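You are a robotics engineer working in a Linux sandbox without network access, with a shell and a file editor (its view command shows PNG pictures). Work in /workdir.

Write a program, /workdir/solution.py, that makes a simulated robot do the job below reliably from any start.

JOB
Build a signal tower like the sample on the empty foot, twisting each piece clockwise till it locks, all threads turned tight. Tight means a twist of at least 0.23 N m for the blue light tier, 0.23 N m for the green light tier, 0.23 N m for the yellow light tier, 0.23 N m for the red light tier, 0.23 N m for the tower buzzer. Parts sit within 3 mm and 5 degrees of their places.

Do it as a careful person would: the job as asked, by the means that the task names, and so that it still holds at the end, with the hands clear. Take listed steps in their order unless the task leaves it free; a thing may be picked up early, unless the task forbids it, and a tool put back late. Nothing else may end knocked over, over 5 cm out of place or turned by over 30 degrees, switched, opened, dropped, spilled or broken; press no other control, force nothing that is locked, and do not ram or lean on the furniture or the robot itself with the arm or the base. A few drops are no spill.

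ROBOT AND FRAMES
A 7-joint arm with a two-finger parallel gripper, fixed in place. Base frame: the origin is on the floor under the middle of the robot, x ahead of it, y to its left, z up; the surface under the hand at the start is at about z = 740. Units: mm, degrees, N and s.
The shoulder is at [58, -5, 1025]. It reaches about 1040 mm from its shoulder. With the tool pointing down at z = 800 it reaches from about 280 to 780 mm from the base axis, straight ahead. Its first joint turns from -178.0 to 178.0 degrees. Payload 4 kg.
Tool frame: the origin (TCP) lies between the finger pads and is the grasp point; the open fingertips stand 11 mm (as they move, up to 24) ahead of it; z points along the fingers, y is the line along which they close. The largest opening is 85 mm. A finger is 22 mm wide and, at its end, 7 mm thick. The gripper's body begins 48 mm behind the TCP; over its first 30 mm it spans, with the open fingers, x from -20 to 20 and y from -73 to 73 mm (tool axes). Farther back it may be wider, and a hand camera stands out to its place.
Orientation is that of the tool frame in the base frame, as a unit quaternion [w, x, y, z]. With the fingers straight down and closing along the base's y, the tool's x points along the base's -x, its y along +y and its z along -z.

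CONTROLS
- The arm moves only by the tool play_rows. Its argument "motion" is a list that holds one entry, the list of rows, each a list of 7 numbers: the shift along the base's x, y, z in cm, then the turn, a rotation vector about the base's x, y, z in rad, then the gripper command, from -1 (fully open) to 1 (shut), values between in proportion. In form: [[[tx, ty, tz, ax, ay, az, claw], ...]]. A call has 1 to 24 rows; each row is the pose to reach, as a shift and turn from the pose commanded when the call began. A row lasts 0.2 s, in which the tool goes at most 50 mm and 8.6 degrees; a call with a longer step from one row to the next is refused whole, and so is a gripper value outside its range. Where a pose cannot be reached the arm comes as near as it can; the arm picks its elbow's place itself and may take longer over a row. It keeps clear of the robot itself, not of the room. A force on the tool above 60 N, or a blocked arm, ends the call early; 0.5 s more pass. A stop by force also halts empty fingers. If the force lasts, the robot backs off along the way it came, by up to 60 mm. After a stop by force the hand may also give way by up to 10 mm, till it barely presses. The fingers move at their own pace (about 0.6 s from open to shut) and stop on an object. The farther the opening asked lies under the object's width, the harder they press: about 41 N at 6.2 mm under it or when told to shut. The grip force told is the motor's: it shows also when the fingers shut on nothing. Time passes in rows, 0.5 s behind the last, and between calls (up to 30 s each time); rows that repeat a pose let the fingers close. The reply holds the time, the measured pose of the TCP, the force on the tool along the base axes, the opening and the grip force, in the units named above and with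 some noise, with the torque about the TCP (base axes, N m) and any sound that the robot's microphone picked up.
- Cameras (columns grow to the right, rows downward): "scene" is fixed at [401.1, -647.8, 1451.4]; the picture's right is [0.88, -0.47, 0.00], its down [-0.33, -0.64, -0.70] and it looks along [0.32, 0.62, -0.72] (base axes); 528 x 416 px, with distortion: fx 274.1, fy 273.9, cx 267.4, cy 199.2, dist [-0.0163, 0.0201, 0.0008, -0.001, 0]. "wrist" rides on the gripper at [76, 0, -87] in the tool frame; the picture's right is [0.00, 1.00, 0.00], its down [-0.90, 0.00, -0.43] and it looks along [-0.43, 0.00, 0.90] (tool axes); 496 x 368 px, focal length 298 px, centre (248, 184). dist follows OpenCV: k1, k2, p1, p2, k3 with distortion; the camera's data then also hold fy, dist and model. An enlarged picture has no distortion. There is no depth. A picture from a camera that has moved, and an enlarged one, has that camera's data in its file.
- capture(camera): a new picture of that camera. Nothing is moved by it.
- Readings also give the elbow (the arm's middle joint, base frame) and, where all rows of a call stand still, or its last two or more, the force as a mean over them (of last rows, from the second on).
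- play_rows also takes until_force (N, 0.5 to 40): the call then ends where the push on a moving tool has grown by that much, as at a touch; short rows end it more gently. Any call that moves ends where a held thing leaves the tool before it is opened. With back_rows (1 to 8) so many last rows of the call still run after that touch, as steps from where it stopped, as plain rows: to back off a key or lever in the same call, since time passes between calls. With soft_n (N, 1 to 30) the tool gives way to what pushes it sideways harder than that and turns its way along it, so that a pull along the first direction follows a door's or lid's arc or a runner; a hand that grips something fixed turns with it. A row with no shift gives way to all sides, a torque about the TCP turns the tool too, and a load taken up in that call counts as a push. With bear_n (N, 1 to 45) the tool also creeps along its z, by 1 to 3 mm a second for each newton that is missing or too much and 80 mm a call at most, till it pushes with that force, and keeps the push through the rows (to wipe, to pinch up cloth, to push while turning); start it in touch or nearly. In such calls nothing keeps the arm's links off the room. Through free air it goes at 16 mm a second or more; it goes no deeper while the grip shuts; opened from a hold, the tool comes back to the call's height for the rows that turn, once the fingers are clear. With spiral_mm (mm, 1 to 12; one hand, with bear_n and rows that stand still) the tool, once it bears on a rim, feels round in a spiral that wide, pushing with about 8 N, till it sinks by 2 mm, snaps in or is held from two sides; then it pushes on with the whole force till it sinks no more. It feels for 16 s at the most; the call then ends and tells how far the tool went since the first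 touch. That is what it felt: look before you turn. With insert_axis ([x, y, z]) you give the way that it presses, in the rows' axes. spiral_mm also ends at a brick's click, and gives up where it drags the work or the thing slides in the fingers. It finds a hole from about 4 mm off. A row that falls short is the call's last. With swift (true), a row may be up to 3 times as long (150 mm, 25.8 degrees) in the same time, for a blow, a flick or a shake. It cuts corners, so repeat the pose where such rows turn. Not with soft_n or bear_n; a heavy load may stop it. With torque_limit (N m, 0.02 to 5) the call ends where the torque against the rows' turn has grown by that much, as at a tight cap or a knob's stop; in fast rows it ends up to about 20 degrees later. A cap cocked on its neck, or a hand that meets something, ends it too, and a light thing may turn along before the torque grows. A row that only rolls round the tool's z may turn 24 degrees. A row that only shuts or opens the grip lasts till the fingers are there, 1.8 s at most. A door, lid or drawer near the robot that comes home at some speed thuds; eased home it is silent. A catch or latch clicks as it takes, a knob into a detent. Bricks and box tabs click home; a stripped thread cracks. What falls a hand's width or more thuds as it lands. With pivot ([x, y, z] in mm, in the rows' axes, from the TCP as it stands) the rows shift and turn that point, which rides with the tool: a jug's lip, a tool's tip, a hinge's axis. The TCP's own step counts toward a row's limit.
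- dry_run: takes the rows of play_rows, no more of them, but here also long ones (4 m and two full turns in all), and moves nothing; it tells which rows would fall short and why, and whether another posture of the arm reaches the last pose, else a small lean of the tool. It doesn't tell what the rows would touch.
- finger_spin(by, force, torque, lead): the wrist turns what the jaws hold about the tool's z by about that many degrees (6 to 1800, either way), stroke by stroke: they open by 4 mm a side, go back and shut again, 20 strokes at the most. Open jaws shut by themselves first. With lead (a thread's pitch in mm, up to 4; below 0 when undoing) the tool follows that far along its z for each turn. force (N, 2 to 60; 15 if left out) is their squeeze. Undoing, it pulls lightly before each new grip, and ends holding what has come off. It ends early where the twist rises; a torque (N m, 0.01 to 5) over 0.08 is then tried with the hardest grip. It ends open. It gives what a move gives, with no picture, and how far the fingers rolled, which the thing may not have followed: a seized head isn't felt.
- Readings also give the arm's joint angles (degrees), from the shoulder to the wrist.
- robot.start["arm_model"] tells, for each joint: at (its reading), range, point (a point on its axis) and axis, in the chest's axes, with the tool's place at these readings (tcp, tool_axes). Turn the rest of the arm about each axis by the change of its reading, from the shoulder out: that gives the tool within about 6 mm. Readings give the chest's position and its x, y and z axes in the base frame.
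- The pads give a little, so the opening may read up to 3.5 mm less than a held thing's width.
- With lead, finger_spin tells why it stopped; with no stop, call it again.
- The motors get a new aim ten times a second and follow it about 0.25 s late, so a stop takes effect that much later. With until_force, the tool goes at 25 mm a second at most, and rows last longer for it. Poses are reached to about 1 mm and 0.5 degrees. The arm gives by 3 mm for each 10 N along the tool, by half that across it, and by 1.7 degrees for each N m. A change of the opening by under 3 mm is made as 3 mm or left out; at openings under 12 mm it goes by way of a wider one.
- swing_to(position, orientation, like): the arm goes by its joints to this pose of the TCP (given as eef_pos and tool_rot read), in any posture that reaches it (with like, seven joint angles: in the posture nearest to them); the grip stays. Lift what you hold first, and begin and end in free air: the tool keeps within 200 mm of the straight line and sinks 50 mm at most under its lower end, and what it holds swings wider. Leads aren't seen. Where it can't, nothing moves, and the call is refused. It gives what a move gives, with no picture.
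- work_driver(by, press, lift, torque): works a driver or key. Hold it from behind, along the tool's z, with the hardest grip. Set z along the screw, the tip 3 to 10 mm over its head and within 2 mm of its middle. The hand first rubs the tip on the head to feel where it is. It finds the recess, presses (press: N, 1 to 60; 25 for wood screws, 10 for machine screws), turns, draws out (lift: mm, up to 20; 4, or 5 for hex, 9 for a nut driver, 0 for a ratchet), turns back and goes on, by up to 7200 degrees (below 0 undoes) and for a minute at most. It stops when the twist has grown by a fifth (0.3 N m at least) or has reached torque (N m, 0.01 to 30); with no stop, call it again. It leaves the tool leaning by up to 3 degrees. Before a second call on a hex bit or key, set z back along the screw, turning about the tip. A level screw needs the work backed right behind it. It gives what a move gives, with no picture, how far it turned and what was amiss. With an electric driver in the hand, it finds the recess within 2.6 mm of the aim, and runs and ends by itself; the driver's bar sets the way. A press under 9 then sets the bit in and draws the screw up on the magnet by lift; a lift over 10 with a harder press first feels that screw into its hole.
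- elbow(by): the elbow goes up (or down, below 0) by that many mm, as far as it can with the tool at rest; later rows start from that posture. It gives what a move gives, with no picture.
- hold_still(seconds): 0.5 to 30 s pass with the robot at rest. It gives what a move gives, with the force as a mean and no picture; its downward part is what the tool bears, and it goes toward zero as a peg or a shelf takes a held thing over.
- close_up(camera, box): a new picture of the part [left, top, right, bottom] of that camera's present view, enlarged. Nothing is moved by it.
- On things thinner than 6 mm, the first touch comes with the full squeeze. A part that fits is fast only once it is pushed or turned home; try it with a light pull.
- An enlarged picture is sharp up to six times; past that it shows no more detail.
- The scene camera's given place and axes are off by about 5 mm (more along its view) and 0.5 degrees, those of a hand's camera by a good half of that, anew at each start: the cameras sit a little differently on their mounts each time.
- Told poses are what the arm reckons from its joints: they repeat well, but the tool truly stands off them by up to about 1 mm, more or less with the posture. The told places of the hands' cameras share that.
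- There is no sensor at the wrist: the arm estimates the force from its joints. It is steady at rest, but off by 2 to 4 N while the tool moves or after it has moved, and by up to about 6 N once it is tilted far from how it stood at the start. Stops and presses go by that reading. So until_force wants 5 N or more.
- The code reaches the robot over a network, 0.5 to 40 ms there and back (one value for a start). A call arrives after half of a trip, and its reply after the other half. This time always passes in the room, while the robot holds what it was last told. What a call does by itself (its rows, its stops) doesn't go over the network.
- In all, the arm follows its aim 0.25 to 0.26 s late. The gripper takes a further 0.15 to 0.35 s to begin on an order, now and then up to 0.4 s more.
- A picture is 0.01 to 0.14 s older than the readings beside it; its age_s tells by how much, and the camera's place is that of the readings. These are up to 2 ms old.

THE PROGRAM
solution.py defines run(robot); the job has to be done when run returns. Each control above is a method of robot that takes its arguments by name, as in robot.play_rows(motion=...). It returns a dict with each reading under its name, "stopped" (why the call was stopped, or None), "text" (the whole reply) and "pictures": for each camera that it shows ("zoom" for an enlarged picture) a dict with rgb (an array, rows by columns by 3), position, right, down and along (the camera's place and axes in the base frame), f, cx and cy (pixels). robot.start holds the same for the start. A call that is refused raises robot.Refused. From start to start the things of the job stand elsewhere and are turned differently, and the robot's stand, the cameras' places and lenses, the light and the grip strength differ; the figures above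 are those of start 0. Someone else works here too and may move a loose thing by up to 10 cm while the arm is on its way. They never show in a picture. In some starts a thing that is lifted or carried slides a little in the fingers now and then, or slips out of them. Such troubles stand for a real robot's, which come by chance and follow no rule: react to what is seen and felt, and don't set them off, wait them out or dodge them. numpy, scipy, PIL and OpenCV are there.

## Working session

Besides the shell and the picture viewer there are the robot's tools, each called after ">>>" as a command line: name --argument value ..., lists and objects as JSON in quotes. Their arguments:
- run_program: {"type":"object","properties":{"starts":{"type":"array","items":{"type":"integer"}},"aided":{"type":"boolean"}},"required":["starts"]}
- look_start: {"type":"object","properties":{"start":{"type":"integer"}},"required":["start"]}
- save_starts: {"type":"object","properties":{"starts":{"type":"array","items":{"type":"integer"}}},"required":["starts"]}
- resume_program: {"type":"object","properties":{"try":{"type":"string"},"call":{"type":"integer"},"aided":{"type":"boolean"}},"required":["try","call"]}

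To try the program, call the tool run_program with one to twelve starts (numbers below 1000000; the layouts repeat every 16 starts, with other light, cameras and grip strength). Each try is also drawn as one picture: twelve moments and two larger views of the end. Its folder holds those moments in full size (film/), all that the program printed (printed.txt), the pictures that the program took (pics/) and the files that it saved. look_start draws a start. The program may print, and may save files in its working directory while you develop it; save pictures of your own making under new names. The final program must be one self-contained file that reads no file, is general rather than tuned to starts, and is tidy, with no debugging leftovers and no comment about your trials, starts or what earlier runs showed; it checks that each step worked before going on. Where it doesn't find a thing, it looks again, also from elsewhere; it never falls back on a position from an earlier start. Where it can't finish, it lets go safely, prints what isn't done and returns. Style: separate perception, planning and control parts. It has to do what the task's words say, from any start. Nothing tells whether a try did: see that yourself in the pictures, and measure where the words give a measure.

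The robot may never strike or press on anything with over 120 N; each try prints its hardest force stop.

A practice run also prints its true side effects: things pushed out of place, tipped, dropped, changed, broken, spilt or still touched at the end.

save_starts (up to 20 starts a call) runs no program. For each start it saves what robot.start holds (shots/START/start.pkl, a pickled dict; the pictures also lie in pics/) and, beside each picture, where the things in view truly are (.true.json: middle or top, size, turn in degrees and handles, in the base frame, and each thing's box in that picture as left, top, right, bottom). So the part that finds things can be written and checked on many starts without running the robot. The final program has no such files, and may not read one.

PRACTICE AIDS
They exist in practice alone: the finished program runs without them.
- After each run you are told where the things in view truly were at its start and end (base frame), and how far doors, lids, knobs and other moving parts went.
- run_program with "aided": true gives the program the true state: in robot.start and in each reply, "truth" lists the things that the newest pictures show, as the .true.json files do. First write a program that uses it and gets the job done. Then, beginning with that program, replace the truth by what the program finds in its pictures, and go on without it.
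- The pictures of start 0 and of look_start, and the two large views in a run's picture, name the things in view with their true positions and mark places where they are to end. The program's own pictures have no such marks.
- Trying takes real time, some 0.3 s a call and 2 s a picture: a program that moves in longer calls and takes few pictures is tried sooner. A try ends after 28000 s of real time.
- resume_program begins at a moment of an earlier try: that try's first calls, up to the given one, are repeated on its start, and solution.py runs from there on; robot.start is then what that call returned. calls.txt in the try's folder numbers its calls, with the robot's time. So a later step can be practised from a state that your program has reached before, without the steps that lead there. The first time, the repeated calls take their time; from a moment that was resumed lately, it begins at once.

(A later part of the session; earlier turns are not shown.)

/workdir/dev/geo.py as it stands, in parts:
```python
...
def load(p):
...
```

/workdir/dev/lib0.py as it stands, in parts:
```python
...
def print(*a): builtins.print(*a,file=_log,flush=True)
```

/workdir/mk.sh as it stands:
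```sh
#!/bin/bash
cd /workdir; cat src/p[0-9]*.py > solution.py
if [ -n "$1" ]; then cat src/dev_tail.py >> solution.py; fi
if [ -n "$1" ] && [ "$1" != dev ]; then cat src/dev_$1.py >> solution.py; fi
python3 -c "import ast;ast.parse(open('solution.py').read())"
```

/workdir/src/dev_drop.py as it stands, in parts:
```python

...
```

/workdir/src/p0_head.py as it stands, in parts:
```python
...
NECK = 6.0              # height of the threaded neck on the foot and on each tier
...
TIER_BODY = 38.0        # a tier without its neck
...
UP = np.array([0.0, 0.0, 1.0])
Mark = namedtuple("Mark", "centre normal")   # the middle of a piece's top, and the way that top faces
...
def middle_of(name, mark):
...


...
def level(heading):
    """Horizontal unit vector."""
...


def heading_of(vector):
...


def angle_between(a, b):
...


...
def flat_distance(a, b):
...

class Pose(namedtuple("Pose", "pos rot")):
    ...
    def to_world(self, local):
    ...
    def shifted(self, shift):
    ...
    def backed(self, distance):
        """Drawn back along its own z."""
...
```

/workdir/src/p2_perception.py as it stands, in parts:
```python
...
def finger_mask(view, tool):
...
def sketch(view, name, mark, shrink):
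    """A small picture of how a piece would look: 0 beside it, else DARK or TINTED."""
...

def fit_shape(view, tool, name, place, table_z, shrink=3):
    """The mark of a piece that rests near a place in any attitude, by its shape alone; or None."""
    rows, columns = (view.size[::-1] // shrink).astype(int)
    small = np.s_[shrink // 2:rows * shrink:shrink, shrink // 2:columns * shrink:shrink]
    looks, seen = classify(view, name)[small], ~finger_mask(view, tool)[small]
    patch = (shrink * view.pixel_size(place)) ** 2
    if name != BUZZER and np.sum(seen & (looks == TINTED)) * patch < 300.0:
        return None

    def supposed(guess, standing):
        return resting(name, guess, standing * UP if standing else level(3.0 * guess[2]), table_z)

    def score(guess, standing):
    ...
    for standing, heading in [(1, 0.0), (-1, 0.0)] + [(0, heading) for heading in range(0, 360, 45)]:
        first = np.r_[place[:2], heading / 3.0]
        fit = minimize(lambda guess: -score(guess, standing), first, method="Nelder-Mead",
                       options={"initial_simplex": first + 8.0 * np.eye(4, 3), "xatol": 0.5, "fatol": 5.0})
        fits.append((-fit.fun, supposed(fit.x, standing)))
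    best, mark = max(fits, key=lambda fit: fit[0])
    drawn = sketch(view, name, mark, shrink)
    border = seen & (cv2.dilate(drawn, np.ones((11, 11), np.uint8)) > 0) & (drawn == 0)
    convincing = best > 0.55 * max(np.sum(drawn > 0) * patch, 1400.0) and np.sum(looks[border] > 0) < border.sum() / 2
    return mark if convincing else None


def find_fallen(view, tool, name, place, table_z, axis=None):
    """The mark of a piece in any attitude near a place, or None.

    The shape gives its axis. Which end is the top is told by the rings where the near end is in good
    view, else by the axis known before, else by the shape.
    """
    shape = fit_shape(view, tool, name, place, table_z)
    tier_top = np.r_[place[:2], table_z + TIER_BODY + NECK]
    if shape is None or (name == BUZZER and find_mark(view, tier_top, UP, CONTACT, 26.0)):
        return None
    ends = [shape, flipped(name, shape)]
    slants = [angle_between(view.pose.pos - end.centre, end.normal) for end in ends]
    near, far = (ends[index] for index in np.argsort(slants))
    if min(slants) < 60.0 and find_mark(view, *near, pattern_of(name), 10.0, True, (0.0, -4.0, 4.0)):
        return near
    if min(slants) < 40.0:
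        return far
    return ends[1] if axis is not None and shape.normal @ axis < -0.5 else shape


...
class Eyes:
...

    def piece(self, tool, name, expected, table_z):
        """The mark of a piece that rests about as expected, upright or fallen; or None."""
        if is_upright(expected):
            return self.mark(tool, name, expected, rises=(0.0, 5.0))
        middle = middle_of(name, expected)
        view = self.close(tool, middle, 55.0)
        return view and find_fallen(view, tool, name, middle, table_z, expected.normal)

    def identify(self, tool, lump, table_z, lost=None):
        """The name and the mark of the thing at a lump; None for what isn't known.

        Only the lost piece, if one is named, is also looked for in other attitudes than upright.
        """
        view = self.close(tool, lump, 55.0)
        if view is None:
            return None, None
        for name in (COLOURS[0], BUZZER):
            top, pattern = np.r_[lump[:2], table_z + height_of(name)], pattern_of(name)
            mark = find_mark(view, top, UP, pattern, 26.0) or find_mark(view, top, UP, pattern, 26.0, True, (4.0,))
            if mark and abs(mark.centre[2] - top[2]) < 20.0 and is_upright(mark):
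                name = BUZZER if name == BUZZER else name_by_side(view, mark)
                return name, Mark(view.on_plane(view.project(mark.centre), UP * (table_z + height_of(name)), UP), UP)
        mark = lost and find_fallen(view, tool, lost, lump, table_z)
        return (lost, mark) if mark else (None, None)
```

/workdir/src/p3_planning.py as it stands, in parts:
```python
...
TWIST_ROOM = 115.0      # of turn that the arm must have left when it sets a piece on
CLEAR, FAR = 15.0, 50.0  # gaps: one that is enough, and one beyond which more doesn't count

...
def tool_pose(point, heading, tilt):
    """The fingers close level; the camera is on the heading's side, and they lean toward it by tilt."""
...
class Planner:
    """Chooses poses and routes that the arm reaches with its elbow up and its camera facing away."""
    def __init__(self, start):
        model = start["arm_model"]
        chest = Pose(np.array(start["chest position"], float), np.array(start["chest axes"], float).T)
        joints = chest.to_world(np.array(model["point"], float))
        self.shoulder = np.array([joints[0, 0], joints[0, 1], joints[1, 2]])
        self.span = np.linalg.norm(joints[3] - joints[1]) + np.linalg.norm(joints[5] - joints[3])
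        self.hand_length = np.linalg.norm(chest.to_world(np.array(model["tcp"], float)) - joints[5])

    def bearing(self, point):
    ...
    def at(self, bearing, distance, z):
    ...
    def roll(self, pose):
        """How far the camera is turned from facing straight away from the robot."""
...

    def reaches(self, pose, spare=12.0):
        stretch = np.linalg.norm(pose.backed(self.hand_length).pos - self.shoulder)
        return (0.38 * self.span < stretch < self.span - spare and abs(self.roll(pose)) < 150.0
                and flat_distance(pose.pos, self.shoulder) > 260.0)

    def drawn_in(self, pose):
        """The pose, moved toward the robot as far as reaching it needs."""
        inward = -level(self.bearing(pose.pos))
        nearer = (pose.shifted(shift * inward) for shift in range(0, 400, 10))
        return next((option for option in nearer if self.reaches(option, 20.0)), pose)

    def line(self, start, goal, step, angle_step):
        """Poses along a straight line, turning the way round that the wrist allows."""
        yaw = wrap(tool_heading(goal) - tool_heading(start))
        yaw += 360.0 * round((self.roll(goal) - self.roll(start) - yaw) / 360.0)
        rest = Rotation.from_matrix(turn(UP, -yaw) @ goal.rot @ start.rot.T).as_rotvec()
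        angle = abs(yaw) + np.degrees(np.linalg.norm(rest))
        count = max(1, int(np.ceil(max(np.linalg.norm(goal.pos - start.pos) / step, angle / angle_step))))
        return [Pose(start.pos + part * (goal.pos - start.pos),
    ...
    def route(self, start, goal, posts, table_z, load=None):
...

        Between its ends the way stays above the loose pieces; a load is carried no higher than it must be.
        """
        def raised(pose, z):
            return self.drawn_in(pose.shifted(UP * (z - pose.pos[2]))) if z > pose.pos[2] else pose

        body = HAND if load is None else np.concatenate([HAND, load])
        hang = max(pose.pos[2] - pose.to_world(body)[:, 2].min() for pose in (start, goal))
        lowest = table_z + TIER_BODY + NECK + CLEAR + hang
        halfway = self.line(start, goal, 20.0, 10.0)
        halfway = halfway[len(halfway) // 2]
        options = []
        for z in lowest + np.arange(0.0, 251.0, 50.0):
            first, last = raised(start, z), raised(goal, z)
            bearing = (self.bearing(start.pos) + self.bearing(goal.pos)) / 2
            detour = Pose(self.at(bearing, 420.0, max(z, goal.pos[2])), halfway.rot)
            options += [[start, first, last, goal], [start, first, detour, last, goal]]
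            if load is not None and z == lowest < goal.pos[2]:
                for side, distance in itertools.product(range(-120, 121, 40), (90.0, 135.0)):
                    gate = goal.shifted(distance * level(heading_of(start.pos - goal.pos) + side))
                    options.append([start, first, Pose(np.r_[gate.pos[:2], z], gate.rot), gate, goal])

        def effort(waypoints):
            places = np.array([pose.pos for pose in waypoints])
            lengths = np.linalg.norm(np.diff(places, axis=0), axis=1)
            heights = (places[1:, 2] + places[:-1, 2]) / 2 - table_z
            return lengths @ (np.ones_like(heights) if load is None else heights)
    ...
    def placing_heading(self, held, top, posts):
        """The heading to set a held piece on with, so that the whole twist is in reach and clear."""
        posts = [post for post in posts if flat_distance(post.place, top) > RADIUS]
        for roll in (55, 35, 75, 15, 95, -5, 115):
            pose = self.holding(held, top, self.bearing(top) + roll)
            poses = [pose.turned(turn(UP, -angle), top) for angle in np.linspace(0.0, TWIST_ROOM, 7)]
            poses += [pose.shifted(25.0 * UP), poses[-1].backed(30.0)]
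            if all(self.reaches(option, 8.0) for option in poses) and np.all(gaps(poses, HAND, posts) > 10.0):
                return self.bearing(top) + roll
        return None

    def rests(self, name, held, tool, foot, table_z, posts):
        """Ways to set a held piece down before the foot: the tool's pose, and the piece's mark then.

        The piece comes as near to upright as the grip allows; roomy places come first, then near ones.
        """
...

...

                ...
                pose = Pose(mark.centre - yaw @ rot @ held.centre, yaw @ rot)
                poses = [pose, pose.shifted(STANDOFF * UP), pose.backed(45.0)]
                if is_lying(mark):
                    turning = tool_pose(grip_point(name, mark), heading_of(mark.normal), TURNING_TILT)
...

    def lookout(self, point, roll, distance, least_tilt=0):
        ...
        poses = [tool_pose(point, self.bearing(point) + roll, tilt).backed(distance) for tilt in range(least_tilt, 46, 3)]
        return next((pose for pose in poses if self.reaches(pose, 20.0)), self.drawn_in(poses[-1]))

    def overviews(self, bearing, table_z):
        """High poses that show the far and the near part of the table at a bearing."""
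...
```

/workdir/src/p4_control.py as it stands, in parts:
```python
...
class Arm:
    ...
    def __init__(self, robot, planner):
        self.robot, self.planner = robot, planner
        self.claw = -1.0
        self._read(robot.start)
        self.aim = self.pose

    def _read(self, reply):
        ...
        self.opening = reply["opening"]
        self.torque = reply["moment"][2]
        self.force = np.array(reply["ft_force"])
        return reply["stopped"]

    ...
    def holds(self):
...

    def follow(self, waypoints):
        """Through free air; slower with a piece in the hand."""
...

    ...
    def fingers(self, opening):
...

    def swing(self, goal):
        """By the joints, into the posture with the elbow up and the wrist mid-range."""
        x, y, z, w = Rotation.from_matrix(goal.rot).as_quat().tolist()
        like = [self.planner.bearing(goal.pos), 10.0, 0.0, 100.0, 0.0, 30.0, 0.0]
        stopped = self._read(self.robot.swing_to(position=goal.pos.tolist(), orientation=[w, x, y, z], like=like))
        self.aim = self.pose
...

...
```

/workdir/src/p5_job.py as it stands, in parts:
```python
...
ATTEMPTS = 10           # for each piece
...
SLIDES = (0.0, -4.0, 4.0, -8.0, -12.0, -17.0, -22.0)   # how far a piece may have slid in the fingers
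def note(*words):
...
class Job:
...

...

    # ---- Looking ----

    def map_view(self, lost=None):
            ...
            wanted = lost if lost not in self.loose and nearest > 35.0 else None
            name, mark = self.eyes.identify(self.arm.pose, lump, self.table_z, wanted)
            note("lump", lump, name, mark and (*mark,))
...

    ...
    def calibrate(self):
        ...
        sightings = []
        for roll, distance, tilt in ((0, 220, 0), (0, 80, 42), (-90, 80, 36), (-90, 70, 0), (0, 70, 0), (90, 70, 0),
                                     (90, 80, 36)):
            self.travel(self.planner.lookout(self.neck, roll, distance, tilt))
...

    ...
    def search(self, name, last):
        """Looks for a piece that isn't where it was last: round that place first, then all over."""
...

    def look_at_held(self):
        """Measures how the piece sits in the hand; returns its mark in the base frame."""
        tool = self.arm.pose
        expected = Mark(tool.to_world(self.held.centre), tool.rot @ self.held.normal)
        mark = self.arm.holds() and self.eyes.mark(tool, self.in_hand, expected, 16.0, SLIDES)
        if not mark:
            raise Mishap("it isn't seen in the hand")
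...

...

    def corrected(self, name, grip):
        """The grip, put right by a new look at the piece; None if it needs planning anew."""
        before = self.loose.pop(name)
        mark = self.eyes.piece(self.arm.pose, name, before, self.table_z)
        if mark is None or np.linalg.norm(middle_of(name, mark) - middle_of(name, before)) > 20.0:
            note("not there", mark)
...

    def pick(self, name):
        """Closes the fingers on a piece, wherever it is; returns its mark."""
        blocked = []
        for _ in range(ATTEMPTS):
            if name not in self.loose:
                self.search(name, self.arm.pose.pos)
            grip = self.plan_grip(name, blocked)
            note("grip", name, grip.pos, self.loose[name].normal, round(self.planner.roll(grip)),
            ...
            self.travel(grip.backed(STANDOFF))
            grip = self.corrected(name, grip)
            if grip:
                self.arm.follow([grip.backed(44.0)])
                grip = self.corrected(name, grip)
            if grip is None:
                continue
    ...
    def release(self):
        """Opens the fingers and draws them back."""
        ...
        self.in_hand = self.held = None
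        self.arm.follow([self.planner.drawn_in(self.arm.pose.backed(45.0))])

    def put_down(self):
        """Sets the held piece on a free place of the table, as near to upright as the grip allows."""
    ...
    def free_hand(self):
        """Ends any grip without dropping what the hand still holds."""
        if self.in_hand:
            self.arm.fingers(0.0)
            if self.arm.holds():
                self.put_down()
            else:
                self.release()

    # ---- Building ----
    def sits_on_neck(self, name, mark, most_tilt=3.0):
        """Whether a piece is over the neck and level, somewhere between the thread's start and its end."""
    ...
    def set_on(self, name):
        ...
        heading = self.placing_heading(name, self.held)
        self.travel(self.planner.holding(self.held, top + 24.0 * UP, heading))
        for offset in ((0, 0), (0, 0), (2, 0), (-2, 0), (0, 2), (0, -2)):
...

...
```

```bash
cd /workdir && cat > dev/joints.py <<'E'
import sys,numpy as np
from scipy.spatial.transform import Rotation as R
for f in sys.argv[1:]:
    print(f)
    last=None
    for l in open(f):
        w=l.split(); v=np.array(w[2:],float); p,q,j,e=v[:3],v[3:7],v[7:14],v[14:]
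        if last is not None and np.abs(j-last).max()<8: continue
        last=j
        rot=R.from_quat([*q[1:],q[0]]).as_matrix()
        wr=p-310*rot[:,2]; b=np.degrees(np.arctan2(wr[1],wr[0]-60))
        h=np.degrees(np.arctan2(rot[1,1],rot[0,1]))+90
        print(w[0].rjust(4),p.round().astype(int),'b%4d roll%5d tilt%4d'%(b,(h-b+180)%360-180,np.degrees(np.arcsin(rot[2,0]))),' '.join('%5d'%x for x in j))
E
python3 dev/joints.py runs/020_start20/joints.txt runs/020_start19/joints.txt | cut -c1-120 | head -150
```

```text
runs/020_start20/joints.txt
   1 [ 476 -170 1086] b -22 roll -157 tilt   0     1    20    35    77   -11    86  -146
   3 [ 591 -100 1130] b -10 roll    0 tilt  45   -10     2     0   105    -1    26     1
  12 [ 577  156 1130] b  16 roll    0 tilt  44     4     3   -12   104     1    27    -1
  16 [ 557 -214 1130] b -23 roll    0 tilt  44   -15     2     8   104    -1    27     1
  20 [ 642  -32 1010] b  -3 roll    0 tilt   0    -2    39     1    55     0    84     0
  22 [589 -30 849] b  -3 roll    0 tilt  42    -4    32    -1   129     0   -24     1
  24 [645  14 855] b  18 roll -111 tilt  35    45    76    82    63   -39    81   -79
  26 [642 -33 861] b  -3 roll  -89 tilt   0    26    60    67    72   -54    80   -55
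  28 [642 -33 860] b  -3 roll    0 tilt   0    20    53    51    72   -41    72    27
  30 [643 -33 860] b  -3 roll   90 tilt   0    12    48    31    71   -25    66   107
  32 [640 -80 854] b -24 roll  111 tilt  36   -18    57    14    62   -44    83   129
  34 [773  31 839] b   2 roll    0 tilt   5    15    66    44    41   -42    77    15
  41 [647 -30 840] b  -5 roll   57 tilt   6    12    49    35    77   -37    61    82
  47 [648 -31 814] b  -1 roll  -26 tilt   6    26    56    54    81   -48    59     7
  52 [648 -31 814] b   0 roll  -34 tilt   6    27    57    56    80   -48    61     0
  68 [647 -31 888] b  -2 roll   20 tilt   0    18    50    47    69   -36    73    43
  70 [ 688 -186  839] b -16 roll    0 tilt   0     0    63    49    50   -44    80    20
  77 [648 -31 877] b  -3 roll   55 tilt   0    15    50    40    69   -32    71    76
  83 [648 -30 851] b  -2 roll  -24 tilt   0    22    56    55    72   -46    73     5
  90 [648 -30 851] b  -2 roll  -34 tilt   0    23    57    57    72   -47    73    -3
 104 [648 -31 926] b  -3 roll   20 tilt   0    19    49    49    65   -35    79    42
 106 [ 605 -129  838] b -13 roll -104 tilt   0    19    62    72    80   -59    79   -64
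 114 [634 -69 928] b  -6 roll   -9 tilt   0    18    49    55    68   -39    80    16
 115 [648 -30 917] b  -2 roll   54 tilt   0    16    47    41    66   -30    76    74
 123 [648 -31 895] b  -2 roll  -24 tilt   0    22    53    57    68   -43    78     3
 130 [648 -31 895] b  -2 roll  -33 tilt   0    22    54    58    68   -45    79    -5
 144 [648 -31 965] b  -3 roll   20 tilt   0    18    47    49    61   -34    84    41
 146 [843 151 833] b  10 roll    0 tilt  23    25    67    45    46   -51    55    21
 150 [878 159 768] b  11 roll    0 tilt  24    21    76    45    33   -51    55    15
 153 [692   7 955] b  -8 roll   60 tilt  22     7    42    32    70   -45    69    83
 154 [647 -30 954] b -13 roll   65 tilt  22     5    37    33    79   -45    67    91
 160 [649 -31 928] b   3 roll  -30 tilt  23    40    44    65    93   -45    47     7
 164 [649 -31 928] b   4 roll  -39 tilt  23    42    47    68    91   -44    50    -1
 181 [ 648  -30 1003] b  -2 roll   19 tilt   0    17    46    50    55   -33    90    39
 183 [651 280 838] b  25 roll    0 tilt   0    41    62    46    52   -40    78    19
 190 [650  58 992] b   5 roll   46 tilt   0    23    45    43    56   -29    87    63
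 191 [648 -30 992] b  -3 roll   55 tilt   0    15    45    43    57   -29    87    72
 197 [648 -31 970] b  -3 roll  -24 tilt   0    20    49    58    60   -41    88     0
 204 [648 -31 970] b  -3 roll  -33 tilt   0    21    50    61    60   -43    89    -8
 218 [ 648  -31 1026] b  -3 roll   19 tilt   0    16    46    52    51   -34    94    38
 220 [ 500  -23 1099] b  -3 roll    0 tilt  19    65     6    76    98    -9    61    10
runs/020_start19/joints.txt
   1 [ 426  172 1032] b  25 roll  154 tilt   0    -2    18   -37    91    11    74   143
   3 [ 598  -42 1130] b  -4 roll    0 tilt  44    -6     3    -1   104     0    27     0
  14 [ 543  240 1130] b  26 roll    0 tilt  45    10     3   -16   104     2    27    -2
  18 [ 585 -127 1130] b -13 roll    0 tilt  44   -10     2     3   104    -2    27     2
  24 [ 488 -102 1101] b -13 roll    0 tilt  19    -9     3     3    96     0    60     0
  30 [ 647   66 1009] b   6 roll    0 tilt   0     4    41    -4    53     3    85    -1
  32 [594  61 850] b   6 roll    0 tilt  41     8    33     3   128     5   -23    -5
  34 [642 113 855] b  27 roll -111 tilt  35    54    75    79    61   -37    81   -80
  36 [648  67 860] b   6 roll  -89 tilt   0    34    60    65    70   -53    80   -57
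  38 [647  67 860] b   6 roll    0 tilt   0    29    54    49    70   -40    72    25
  40 [647  66 860] b   6 roll   89 tilt   0    21    49    30    69   -24    66   106
  42 [652  20 855] b -14 roll  111 tilt  36    -9    57    13    60   -43    83   127
  44 [684 -46 840] b  -3 roll  -24 tilt   5    21    58    55    69   -47    68     3
  45 [688 -57 839] b  -5 roll  -44 tilt   0    16    63    57    59   -50    79   -18
  52 [647  68 839] b   6 roll   55 tilt   0    23    52    36    71   -31    65    76
  60 [647  69 812] b   6 roll  -24 tilt   0    30    58    51    74   -46    68     5
  66 [647  69 812] b   6 roll  -33 tilt   0    31    58    52    74   -47    68    -2
  82 [647  68 888] b   6 roll   19 tilt   0    27    51    45    68   -35    74    42
  84 [513 -34 839] b  -4 roll    0 tilt   0    28    42    52   103   -40    55    37
  88 [509 -31 768] b  -3 roll    0 tilt   0    25    48    46   106   -48    46    42
  91 [647  67 877] b   6 roll   55 tilt   0    23    49    35    69   -28    70    73
  99 [646  69 851] b   6 roll  -24 tilt   0    31    55    51    72   -42    71     3
 105 [646  69 851] b   6 roll  -33 tilt   0    31    55    53    72   -44    71    -5
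 119 [647  68 926] b   6 roll   20 tilt   0    26    48    43    64   -31    78    40
 121 [580 204 838] b  21 roll  -29 tilt   0    46    52    49    79   -41    66     0
 123 [ 579  204 1040] b  21 roll    0 tilt   0    43    40    48    58   -28    91    18
 126 [537 125 838] b  14 roll  119 tilt   0    26    38    18    94   -14    49   132
 130 [537 125 769] b  14 roll  119 tilt   0    24    45    15    97   -17    39   134
 133 [613  86 916] b   8 roll   52 tilt   0    29    43    40    74   -28    71    73
 134 [647  69 916] b   6 roll   55 tilt   0    24    47    38    65   -28    75    73
 140 [648  68 890] b   6 roll  -24 tilt   0    31    53    55    68   -42    77     1
 147 [648  68 889] b   6 roll  -34 tilt   0    31    54    56    68   -43    78    -7
 161 [648  68 964] b   6 roll   19 tilt   0    26    46    46    60   -32    83    39
 163 [742 -91 833] b -11 roll   19 tilt  23     8    52    38    78   -57    45    58
 167 [772 -90 768] b -10 roll   17 tilt  24     7    61    36    73   -62    41    58
 170 [648  69 953] b  -4 roll   65 tilt  22    12    37    28    79   -42    65    89
 177 [648  69 927] b  12 roll  -30 tilt  22    48    43    61    92   -41    46     4
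 181 [648  68 927] b  14 roll  -39 tilt  22    50    46    65    90   -41    49    -4
 197 [632  78 968] b  16 roll  -46 tilt  23    55    44    70    88   -37    55   -12
 198 [ 648   68 1002] b   6 roll   19 tilt   0    25    46    47    54   -32    90    38
 200 [766  74 838] b   6 roll    0 tilt   5    19    65    45    42   -43    76    17
 207 [648  68 992] b   3 roll   57 tilt   5    21    42    39    61   -31    82    74
 214 [648  68 965] b   8 roll  -26 tilt   6    35    46    59    69   -38    77     0
 220 [648  68 964] b   8 roll  -35 tilt   6    36    47    61    68   -39    78    -8
 232 [649  68 964] b   9 roll  -44 tilt   7    37    48    62    68   -39    79   -16
 248 [649  69 963] b   9 roll  -53 tilt   6    37    50    65    66   -41    81   -25
 254 [ 648   69 1026] b   6 roll   19 tilt   0    25    45    48    51   -32    93    37
 256 [ 497   51 1099] b   6 roll    0 tilt  19    66     4    65    98    -6    60     7
```

```bash
cd /workdir && cp -r src dev/src_020 && python3 - <<'E'
def sub(path, pairs):
    s=open(path).read()
    for a,b in pairs:
        assert s.count(a)==1,(path,a,s.count(a))
        s=s.replace(a,b)
    open(path,'w').write(s)

sub('src/p3_planning.py',[
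('''        self.span = np.linalg.norm(joints[3] - joints[1]) + np.linalg.norm(joints[5] - joints[3])
''','''        self.upper_arm, self.forearm = np.linalg.norm(joints[3] - joints[1]), np.linalg.norm(joints[5] - joints[3])
'''),
('''    def reaches(self, pose, spare=12.0):
        stretch = np.linalg.norm(pose.backed(self.hand_length).pos - self.shoulder)
        return (0.38 * self.span < stretch < self.span - spare and abs(self.roll(pose)) < 150.0
                and flat_distance(pose.pos, self.shoulder) > 260.0)

    def drawn_in(self, pose):
        """The pose, moved toward the robot as far as reaching it needs."""
        inward = -level(self.bearing(pose.pos))
        nearer = (pose.shifted(shift * inward) for shift in range(0, 400, 10))
        return next((option for option in nearer if self.reaches(option, 20.0)), pose)
''','''    def reaches(self, pose, spare=12.0):
        """Whether the arm gets to a pose with so many mm and degrees to spare, and with its wrist bent."""
        line = pose.backed(self.hand_length).pos - self.shoulder
        stretch, span = np.linalg.norm(line), self.upper_arm + self.forearm
        if not 0.36 * span + spare < stretch < span - spare or flat_distance(pose.pos, self.shoulder) < 250.0 + spare:
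            return False
        droop = np.arccos((stretch ** 2 + self.forearm ** 2 - self.upper_arm ** 2) / (2 * stretch * self.forearm))
        forearm = tool_pose(line, heading_of(line), angle_between(line, -UP) - np.degrees(droop))
        wrist = forearm.rot.T @ pose.rot
        swivel, bend, spin = heading_of(-wrist[:, 2]), angle_between(wrist[:, 2], UP), heading_of(wrist[2])
        return min(140.0 - abs(swivel), bend - 5.0, 125.0 - bend, 165.0 - abs(spin), 162.0 - abs(self.roll(pose))) > spare

    def within_reach(self, pose):
        """The pose, moved toward the robot or away from it as far as reaching it needs."""
        outward = level(self.bearing(pose.pos))
        options = (pose.shifted(shift * outward) for shift in sorted(range(-400, 150, 10), key=abs))
        return next((option for option in options if self.reaches(option, 15.0)), pose)
'''),
('''            return self.drawn_in(pose.shifted(UP * (z - pose.pos[2]))) if z > pose.pos[2] else pose
''','''            return self.within_reach(pose.shifted(UP * (z - pose.pos[2]))) if z > pose.pos[2] else pose
'''),
('''        lowest = table_z + TIER_BODY + NECK + CLEAR + hang
''','''        lowest = table_z + TIER_BODY + NECK + CLEAR + hang
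        if load is not None:
            body = np.concatenate([body, load + SLIDE_ROOM * UP])
'''),
('''        for z in lowest + np.arange(0.0, 251.0, 50.0):
''','''        for z in lowest + np.r_[0.0, SLIDE_ROOM, 50:251:50]:
'''),
('''            if load is not None and z == lowest < goal.pos[2]:
''','''            if load is not None and z < min(lowest + 50.0, goal.pos[2]):
'''),
('''CLEAR, FAR =''','''SLIDE_ROOM = 12.0       # is left under a carried piece, besides the usual gap, in case it slides
RETREAT = 40.0          # by which the open fingers are drawn back
CLEAR, FAR ='''),
('''poses[-1].backed(30.0)]''','''poses[-1].backed(RETREAT)]'''),
('''pose.backed(45.0)]
                if is_lying''','''pose.backed(RETREAT)]
                if is_lying'''),
('''if self.reaches(pose, 20.0)), self.drawn_in(poses[-1]))''','''if self.reaches(pose, 15.0)), self.within_reach(poses[-1]))'''),
])

sub('src/p2_perception.py',[
('''def fit_shape(view, tool, name, place, table_z, shrink=3):''','''def fit_shape(view, hidden, name, place, table_z, shrink=3):'''),
('''~finger_mask(view, tool)[small]''','''~hidden[small]'''),
('''    convincing = best > 0.55 * max(np.sum(drawn > 0) * patch, 1400.0) and np.sum(looks[border] > 0) < border.sum() / 2
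    return mark if convincing else None
''','''    filled = best > 0.55 * max(np.sum(seen & (drawn > 0)) * patch, 1400.0)
    return mark if filled and np.sum(looks[border] > 0) < border.sum() / 2 else None
'''),
('''def find_fallen(view, tool, name, place, table_z, axis=None):
    """The mark of a piece in any attitude near a place, or None.
''','''def find_fallen(view, tool, name, place, table_z, others, axis=None):
    """The mark of a piece in any attitude near a place, among the other pieces' marks; or None.
'''),
('''    shape = fit_shape(view, tool, name, place, table_z)
''','''    hidden = finger_mask(view, tool)
    for other, mark in others.items():
        if 35.0 < flat_distance(middle_of(other, mark), place) < 100.0:
            hidden |= sketch(view, other, mark, 1) > 0
    shape = fit_shape(view, hidden, name, place, table_z)
'''),
('''    def piece(self, tool, name, expected, table_z):''','''    def piece(self, tool, name, expected, table_z, others):'''),
('''find_fallen(view, tool, name, middle, table_z, expected.normal)''','''find_fallen(view, tool, name, middle, table_z, others, expected.normal)'''),
('''    def identify(self, tool, lump, table_z, lost=None):''','''    def identify(self, tool, lump, table_z, others, lost=None):'''),
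('''find_fallen(view, tool, lost, lump, table_z)''','''find_fallen(view, tool, lost, lump, table_z, others)'''),
])

sub('src/p4_control.py',[
('''        self.claw = -1.0
''','''        self.claw = -1.0
        self.ranges = np.array(robot.start["arm_model"]["range"], float)
'''),
('''        self.torque = reply["moment"][2]
''','''        self.joints = np.array(reply["joint angles"], float)
        self.torque = reply["moment"][2]
'''),
('''    def follow(self, waypoints):''','''    def cramped(self):
        """Whether a joint is at its end, or the wrist has turned over."""
        room = np.minimum(self.joints - self.ranges[:, 0], self.ranges[:, 1] - self.joints)
        return room.min() < 4.0 or self.joints[5] < 0.0 or not self.planner.reaches(self.pose, 5.0)

    def follow(self, waypoints):'''),
('''    def swing(self, goal):
        """By the joints, into the posture with the elbow up and the wrist mid-range."""
''','''    def swing(self, goal, keep_posture=False):
        """By the joints; unless the posture is kept, into the one with the elbow up and the wrist mid-range."""
'''),
('''        like = [self.planner.bearing(goal.pos), 10.0, 0.0, 100.0, 0.0, 30.0, 0.0]
''','''        like = self.joints.tolist() if keep_posture else [self.planner.bearing(goal.pos), 10, 0, 100, 0, 30, 0]
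'''),
])

sub('src/p5_job.py',[
('''    # ---- Looking ----
''','''    def unwind(self):
        """Lifts the hand high and brings the arm back into its usual posture."""
        tool = self.arm.pose
        high = self.planner.overviews(self.planner.bearing(tool.pos), self.table_z)[1]
        note("unwind", self.arm.joints)
        for rise in np.arange(100.0, high.pos[2] - tool.pos[2] + 50.0, 100.0):
            self.arm.swing(self.planner.within_reach(tool.shifted(rise * UP)), keep_posture=True)
        self.arm.swing(high)

    # ---- Looking ----
'''),
('''lump, self.table_z, wanted)''','''lump, self.table_z, self.loose, wanted)'''),
('''((0, 220, 0), (0, 80, 42), (-90, 80, 36), (-90, 70, 0), (0, 70, 0), (90, 70, 0),
                                     (90, 80, 36)):''','''((0, 220, 0), (-90, 80, 36), (-90, 70, 0), (0, 70, 0), (90, 70, 0), (90, 80, 36)):'''),
('''    def look_at_held(self):
        """Measures how the piece sits in the hand; returns its mark in the base frame."""
        tool = self.arm.pose
        expected = Mark(tool.to_world(self.held.centre), tool.rot @ self.held.normal)
        mark = self.arm.holds() and self.eyes.mark(tool, self.in_hand, expected, 16.0, SLIDES)
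''','''    def held_mark(self):
        return Mark(self.arm.pose.to_world(self.held.centre), self.arm.pose.rot @ self.held.normal)

    def look_at_held(self):
        """Measures how the piece sits in the hand; returns its mark in the base frame."""
        tool = self.arm.pose
        mark = self.arm.holds() and self.eyes.mark(tool, self.in_hand, self.held_mark(), 16.0, SLIDES)
'''),
('''    def corrected(self, name, grip):
        """The grip, put right by a new look at the piece; None if it needs planning anew."""
        before = self.loose.pop(name)
        mark = self.eyes.piece(self.arm.pose, name, before, self.table_z)
''','''    def corrected(self, name, grip, confirmed):
        """The grip, put right by a new look at the piece; None if it needs planning anew.

        A place that was confirmed from elsewhere holds good where the piece can't be made out from here.
        """
        before = self.loose.pop(name)
        mark = self.eyes.piece(self.arm.pose, name, before, self.table_z, self.loose) or (before if confirmed else None)
'''),
('''        blocked = []
        for _ in range(ATTEMPTS):
            if name not in self.loose:
                self.search(name, self.arm.pose.pos)
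''','''        blocked, last = [], None
        for _ in range(ATTEMPTS):
            if name not in self.loose:
                self.search(name, self.arm.pose.pos)
            confirmed = last is not None and np.linalg.norm(self.loose[name].centre - last.centre) < 5.0
            last = self.loose[name]
'''),
('''            grip = self.corrected(name, grip)
            if grip:
                self.arm.follow([grip.backed(44.0)])
                grip = self.corrected(name, grip)
''','''            grip = self.corrected(name, grip, confirmed)
            if grip:
                self.arm.follow([grip.backed(44.0)])
                grip = self.corrected(name, grip, confirmed)
'''),
('''        self.arm.follow([self.planner.drawn_in(self.arm.pose.backed(45.0))])
''','''        self.arm.follow([self.arm.pose.backed(RETREAT)])
'''),
('''        """Ends any grip without dropping what the hand still holds."""
        if self.in_hand:
            self.arm.fingers(0.0)
            if self.arm.holds():
                self.put_down()
            else:
                self.release()
''','''        """Ends any grip without dropping what the hand still holds, and leaves the arm free to move."""
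        if self.in_hand:
            self.arm.fingers(0.0)
            if not self.arm.holds() or self.sits_on_neck(self.in_hand, self.held_mark(), most_tilt=7.5):
                self.release()
        if self.arm.cramped():
            self.unwind()
        if self.in_hand:
            self.put_down()
'''),
('''top + 24.0 * UP''','''top + 30.0 * UP'''),
])
s=open('src/p3_planning.py').read().replace("pose.shifted(25.0 * UP)","pose.shifted(30.0 * UP)"); open('src/p3_planning.py','w').write(s)
s=open('src/dev_drop.py').read().replace("drawn_in","within_reach"); open('src/dev_drop.py','w').write(s)
E
grep -n "drawn_in\|\.span" src/*.py; ./mk.sh dev; cat > /tmp/t.py <<'E'
exec(open('/workdir/dev/load.py').read())
import pickle,time
s=pickle.load(open('/workdir/shots/0/start.pkl','rb'))
P=Planner(s); print(P.upper_arm,P.forearm,P.hand_length)
for tilt in (-30,0,24,48,60):
    print('tilt',tilt)
    for rho in range(300,901,50):
        print(rho,''.join('#' if P.reaches(tool_pose(P.at(0,rho,769),r,tilt)) else '.' for r in range(-180,181,15)))
for row in (0,1): print([P.reaches(P.overviews(0,740)[row],sp) for sp in (5,15,20)])
t=time.time()
for i in range(1000): P.reaches(tool_pose(P.at(0,600,769),0,0))
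print(time.time()-t)
E
python3 /tmp/t.py | pr -3 -t -w 120
```

```text
420.8450084275721 314.45370712161565 30 750 .........................		600 .....#####.....#####.....
tilt -30				800 .........................		650 ......#####...#####......
300 .....###############.....		850 .........................		700 .......####...####.......
350 ....#################....		900 .........................		750 ........###...###........
400 ...###################...		tilt 24					800 ........###...###........
450 ..#####################..		300 .........................		850 .........##...##.........
500 ..#####################..		350 .....###.........###.....		900 ..........##.##..........
550 ..#####################..		400 ....######.....######....		tilt 60
600 ..########.....########..		450 ....######.....######....		300 .........................
650 ..######.........######..		500 ...#######.....#######...		350 .........................
700 ..#####...........#####..		550 ...########...########...		400 .........................
750 ..###...............###..		600 ...########...########...		450 .........................
800 ..##.................##..		650 ....########.########....		500 ....###...........###....
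850 ..#...................#..		700 ......#############......		550 .....###.........###.....
900 .........................		750 ........#########........		600 ......###.......###......
tilt 0					800 .........#######.........		650 ......###.......###......
300 .........................		850 .........................		700 .......###.....###.......
350 ...###################...		900 .........................		750 ........###...###........
400 ...###################...		tilt 48					800 ........###...###........
450 ...###################...		300 .........................		850 .........##...##.........
500 ...###################...		350 .........................		900 ..........##.##..........
550 ...###################...		400 .........................		[True, True, True]
600 ...###################...		450 .....##...........##.....		[True, True, True]
650 ...###################...		500 ...#####.........#####...		0.08453083038330078
700 ...###################...		550 ....#####.......#####....
```

```bash
cd /workdir && python3 - <<'E'
exec(open('/dev/stdin').read()) if 0 else None
s=open('src/p3_planning.py').read()
a='''        return min(140.0 - abs(swivel), bend - 5.0, 125.0 - bend, 165.0 - abs(spin), 162.0 - abs(self.roll(pose))) > spare
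'''
b='''        return (abs(self.roll(pose)) < 162.0 - spare
                and (bend < 8.0 or min(140.0 - abs(swivel), 125.0 - bend, 170.0 - abs(spin)) > spare))
'''
assert a in s
s=s.replace(a,b).replace("to spare, and with its wrist bent.","to spare, its wrist not folded back.")
open('src/p3_planning.py','w').write(s)
E
cat > dev/sub.py <<'E'
def sub(path, pairs):
    s=open(path).read()
    for a,b in pairs:
        assert s.count(a)==1,(path,a,s.count(a))
        s=s.replace(a,b)
    open(path,'w').write(s)
E
./mk.sh drop; python3 /tmp/t.py | pr -3 -t -w 120
```

```text
420.8450084275721 314.45370712161565 30 750 .........................		600 .....#####.....#####.....
tilt -30				800 .........................		650 ......#####...#####......
300 .....###############.....		850 .........................		700 .......####...####.......
350 ....#################....		900 .........................		750 ........###...###........
400 ...###################...		tilt 24					800 ........####.####........
450 ..#####################..		300 .....##...........##.....		850 .........#######.........
500 ..#####################..		350 ....#####.......#####....		900 ..........#####..........
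550 ..#####################..		400 ...#######.....#######...		tilt 60
600 ..########.....########..		450 ...########...########...		300 .........................
650 ..######.........######..		500 ...###################...		350 .........................
700 ..#####...........#####..		550 ...###################...		400 .........................
750 ..###...............###..		600 ...###################...		450 ....###...........###....
800 ..##.................##..		650 ....#################....		500 ....####.........####....
850 ..#...................#..		700 ......#############......		550 .....####.......####.....
900 .........................		750 ........#########........		600 ......###.......###......
tilt 0					800 .........#######.........		650 ......####.....####......
300 ...###################...		850 .........................		700 .......###.....###.......
350 ...###################...		900 .........................		750 ........###...###........
400 ...###################...		tilt 48					800 ........###...###........
450 ...###################...		300 .........................		850 .........##...##.........
500 ...###################...		350 .........................		900 ..........##.##..........
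550 ...###################...		400 ....##.............##....		[True, True, True]
600 ...###################...		450 ...#####.........#####...		[True, True, True]
650 ...###################...		500 ...######.......######...		0.08740520477294922
700 ...###################...		550 ....#####.......#####....
```

>>> run_program --starts '[19,20,22,23,25,26]' --aided true

```text
start 19: the program ran to its end; ended at 584 s after 420 calls; force stops 0; side effects: none; picture: runs/021_start19/film.png
truly, at the start (base frame, mm): blue light tier middle [690.0, -56.0, 762.0], turned 83.0 degrees; green light tier middle [511.0, -31.0, 762.0], turned 146.0 degrees; yellow light tier middle [584.0, 210.0, 762.0], turned -165.0 degrees; red light tier middle [773.0, -88.0, 762.0], turned 73.0 degrees; tower buzzer middle [776.0, 77.0, 754.0], turned 50.0 degrees
truly, at the end (base frame, mm): blue light tier middle [648.0, 70.0, 806.0], turned 150.0 degrees; green light tier middle [648.0, 70.0, 844.0], turned -175.0 degrees; yellow light tier middle [648.0, 70.0, 883.0], turned 101.0 degrees; red light tier middle [648.0, 70.0, 921.0], turned -62.0 degrees; tower buzzer middle [648.0, 70.0, 951.0], turned 16.0 degrees; white light tier middle [628.0, -180.0, 762.0], turned -90.0 degrees
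The tower is built and tight: blue, green, yellow, red, buzzer

start 20: the program ran to its end; ended at 516 s after 372 calls; force stops 0; side effects: none; picture: runs/021_start20/film.png
truly, at the start (base frame, mm): blue light tier middle [785.0, 34.0, 762.0], turned 157.0 degrees; green light tier middle [694.0, -182.0, 762.0], turned -52.0 degrees; yellow light tier middle [611.0, -128.0, 762.0], turned -81.0 degrees; red light tier middle [877.0, 159.0, 762.0], turned 47.0 degrees; tower buzzer middle [654.0, 285.0, 754.0], turned 40.0 degrees; white light tier middle [628.0, -280.0, 762.0], turned -90.0 degrees
truly, at the end (base frame, mm): blue light tier middle [648.0, -30.0, 806.0], turned 63.0 degrees; green light tier middle [648.0, -30.0, 844.0], turned -70.0 degrees; yellow light tier middle [648.0, -30.0, 883.0], turned -4.0 degrees; red light tier middle [648.0, -30.0, 921.0], turned -159.0 degrees; tower buzzer middle [648.0, -30.0, 951.0], turned -27.0 degrees; white light tier middle [628.0, -280.0, 762.0], turned -90.0 degrees
The tower is built and tight: blue, green, yellow, red, buzzer

start 22: the program ran to its end; ended at 868 s after 521 calls; force stops 0; side effects: none; picture: runs/021_start22/film.png
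truly, at the start (base frame, mm): blue light tier middle [839.0, -224.0, 762.0], turned -69.0 degrees; green light tier middle [684.0, 146.0, 762.0], turned -15.0 degrees; yellow light tier middle [719.0, -143.0, 762.0], turned 124.0 degrees; red light tier middle [607.0, 183.0, 762.0], turned 11.0 degrees; tower buzzer middle [489.0, 244.0, 754.0], turned -25.0 degrees; white light tier middle [678.0, -230.0, 762.0], turned -90.0 degrees
truly, at the end (base frame, mm): blue light tier middle [698.0, 20.0, 806.0], turned -64.0 degrees; green light tier middle [698.0, 20.0, 844.0], turned -83.0 degrees; yellow light tier middle [698.0, 20.0, 883.0], turned 135.0 degrees; red light tier middle [698.0, 20.0, 921.0], turned 56.0 degrees; tower buzzer middle [454.0, 191.0, 765.0], turned -154.0 degrees
Stopped (buzzer: it can't be gripped). Not done: buzzer.

start 23: the program ran to its end; ended at 831 s after 526 calls; force stops 0; side effects: none; picture: runs/021_start23/film.png
truly, at the start (base frame, mm): blue light tier middle [77.0, -479.0, 762.0], turned -64.0 degrees; green light tier middle [322.0, -682.0, 762.0], turned 34.0 degrees; yellow light tier middle [8.0, -583.0, 762.0], turned -1.0 degrees; red light tier middle [128.0, -753.0, 762.0], turned 149.0 degrees; tower buzzer middle [442.0, -592.0, 754.0], turned 96.0 degrees
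truly, at the end (base frame, mm): blue light tier middle [120.0, -598.0, 806.0], turned -151.0 degrees; green light tier middle [120.0, -598.0, 844.0], turned 94.0 degrees; yellow light tier middle [120.0, -598.0, 883.0], turned 65.0 degrees; red light tier middle [120.0, -598.0, 921.0], turned 115.0 degrees; tower buzzer middle [358.0, -523.0, 765.0], turned -60.0 degrees
Stopped (buzzer: it can't be gripped). Not done: buzzer.

start 25: the program ran to its end; ended at 664 s after 542 calls; force stops 0; side effects: none; picture: runs/021_start25/film.png
truly, at the start (base frame, mm): blue light tier middle [765.0, 23.0, 762.0], turned 109.0 degrees; green light tier middle [475.0, 302.0, 762.0], turned 95.0 degrees; yellow light tier middle [742.0, 242.0, 762.0], turned -22.0 degrees; red light tier middle [562.0, 300.0, 762.0], turned 103.0 degrees; tower buzzer middle [608.0, 404.0, 754.0], turned 9.0 degrees
truly, at the end (base frame, mm): blue light tier middle [648.0, 170.0, 806.0], turned 111.0 degrees; green light tier middle [648.0, 170.0, 844.0], turned 125.0 degrees; yellow light tier middle [648.0, 170.0, 883.0], turned -81.0 degrees; red light tier middle [648.0, 170.0, 921.0], turned 153.0 degrees; tower buzzer middle [608.0, 400.0, 765.0], turned -50.0 degrees
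Stopped (buzzer: it can't be gripped). Not done: buzzer.

start 26: the program ran to its end; ended at 529 s after 388 calls; force stops 0; side effects: none; picture: runs/021_start26/film.png
truly, at the start (base frame, mm): blue light tier middle [641.0, -107.0, 762.0], turned -71.0 degrees; green light tier middle [567.0, 177.0, 762.0], turned 167.0 degrees; yellow light tier middle [535.0, 4.0, 762.0], turned -43.0 degrees; red light tier middle [742.0, -85.0, 762.0], turned 113.0 degrees; tower buzzer middle [690.0, 137.0, 754.0], turned 40.0 degrees; white light tier middle [628.0, -230.0, 762.0], turned -90.0 degrees
truly, at the end (base frame, mm): blue light tier middle [648.0, 20.0, 806.0], turned -74.0 degrees; green light tier middle [648.0, 20.0, 844.0], turned -172.0 degrees; yellow light tier middle [648.0, 20.0, 883.0], turned -69.0 degrees; red light tier middle [648.0, 20.0, 921.0], turned 132.0 degrees; tower buzzer middle [648.0, 20.0, 951.0], turned -57.0 degrees; white light tier middle [631.0, -233.0, 762.0], turned -91.0 degrees
The tower is built and tight: blue, green, yellow, red, buzzer
```

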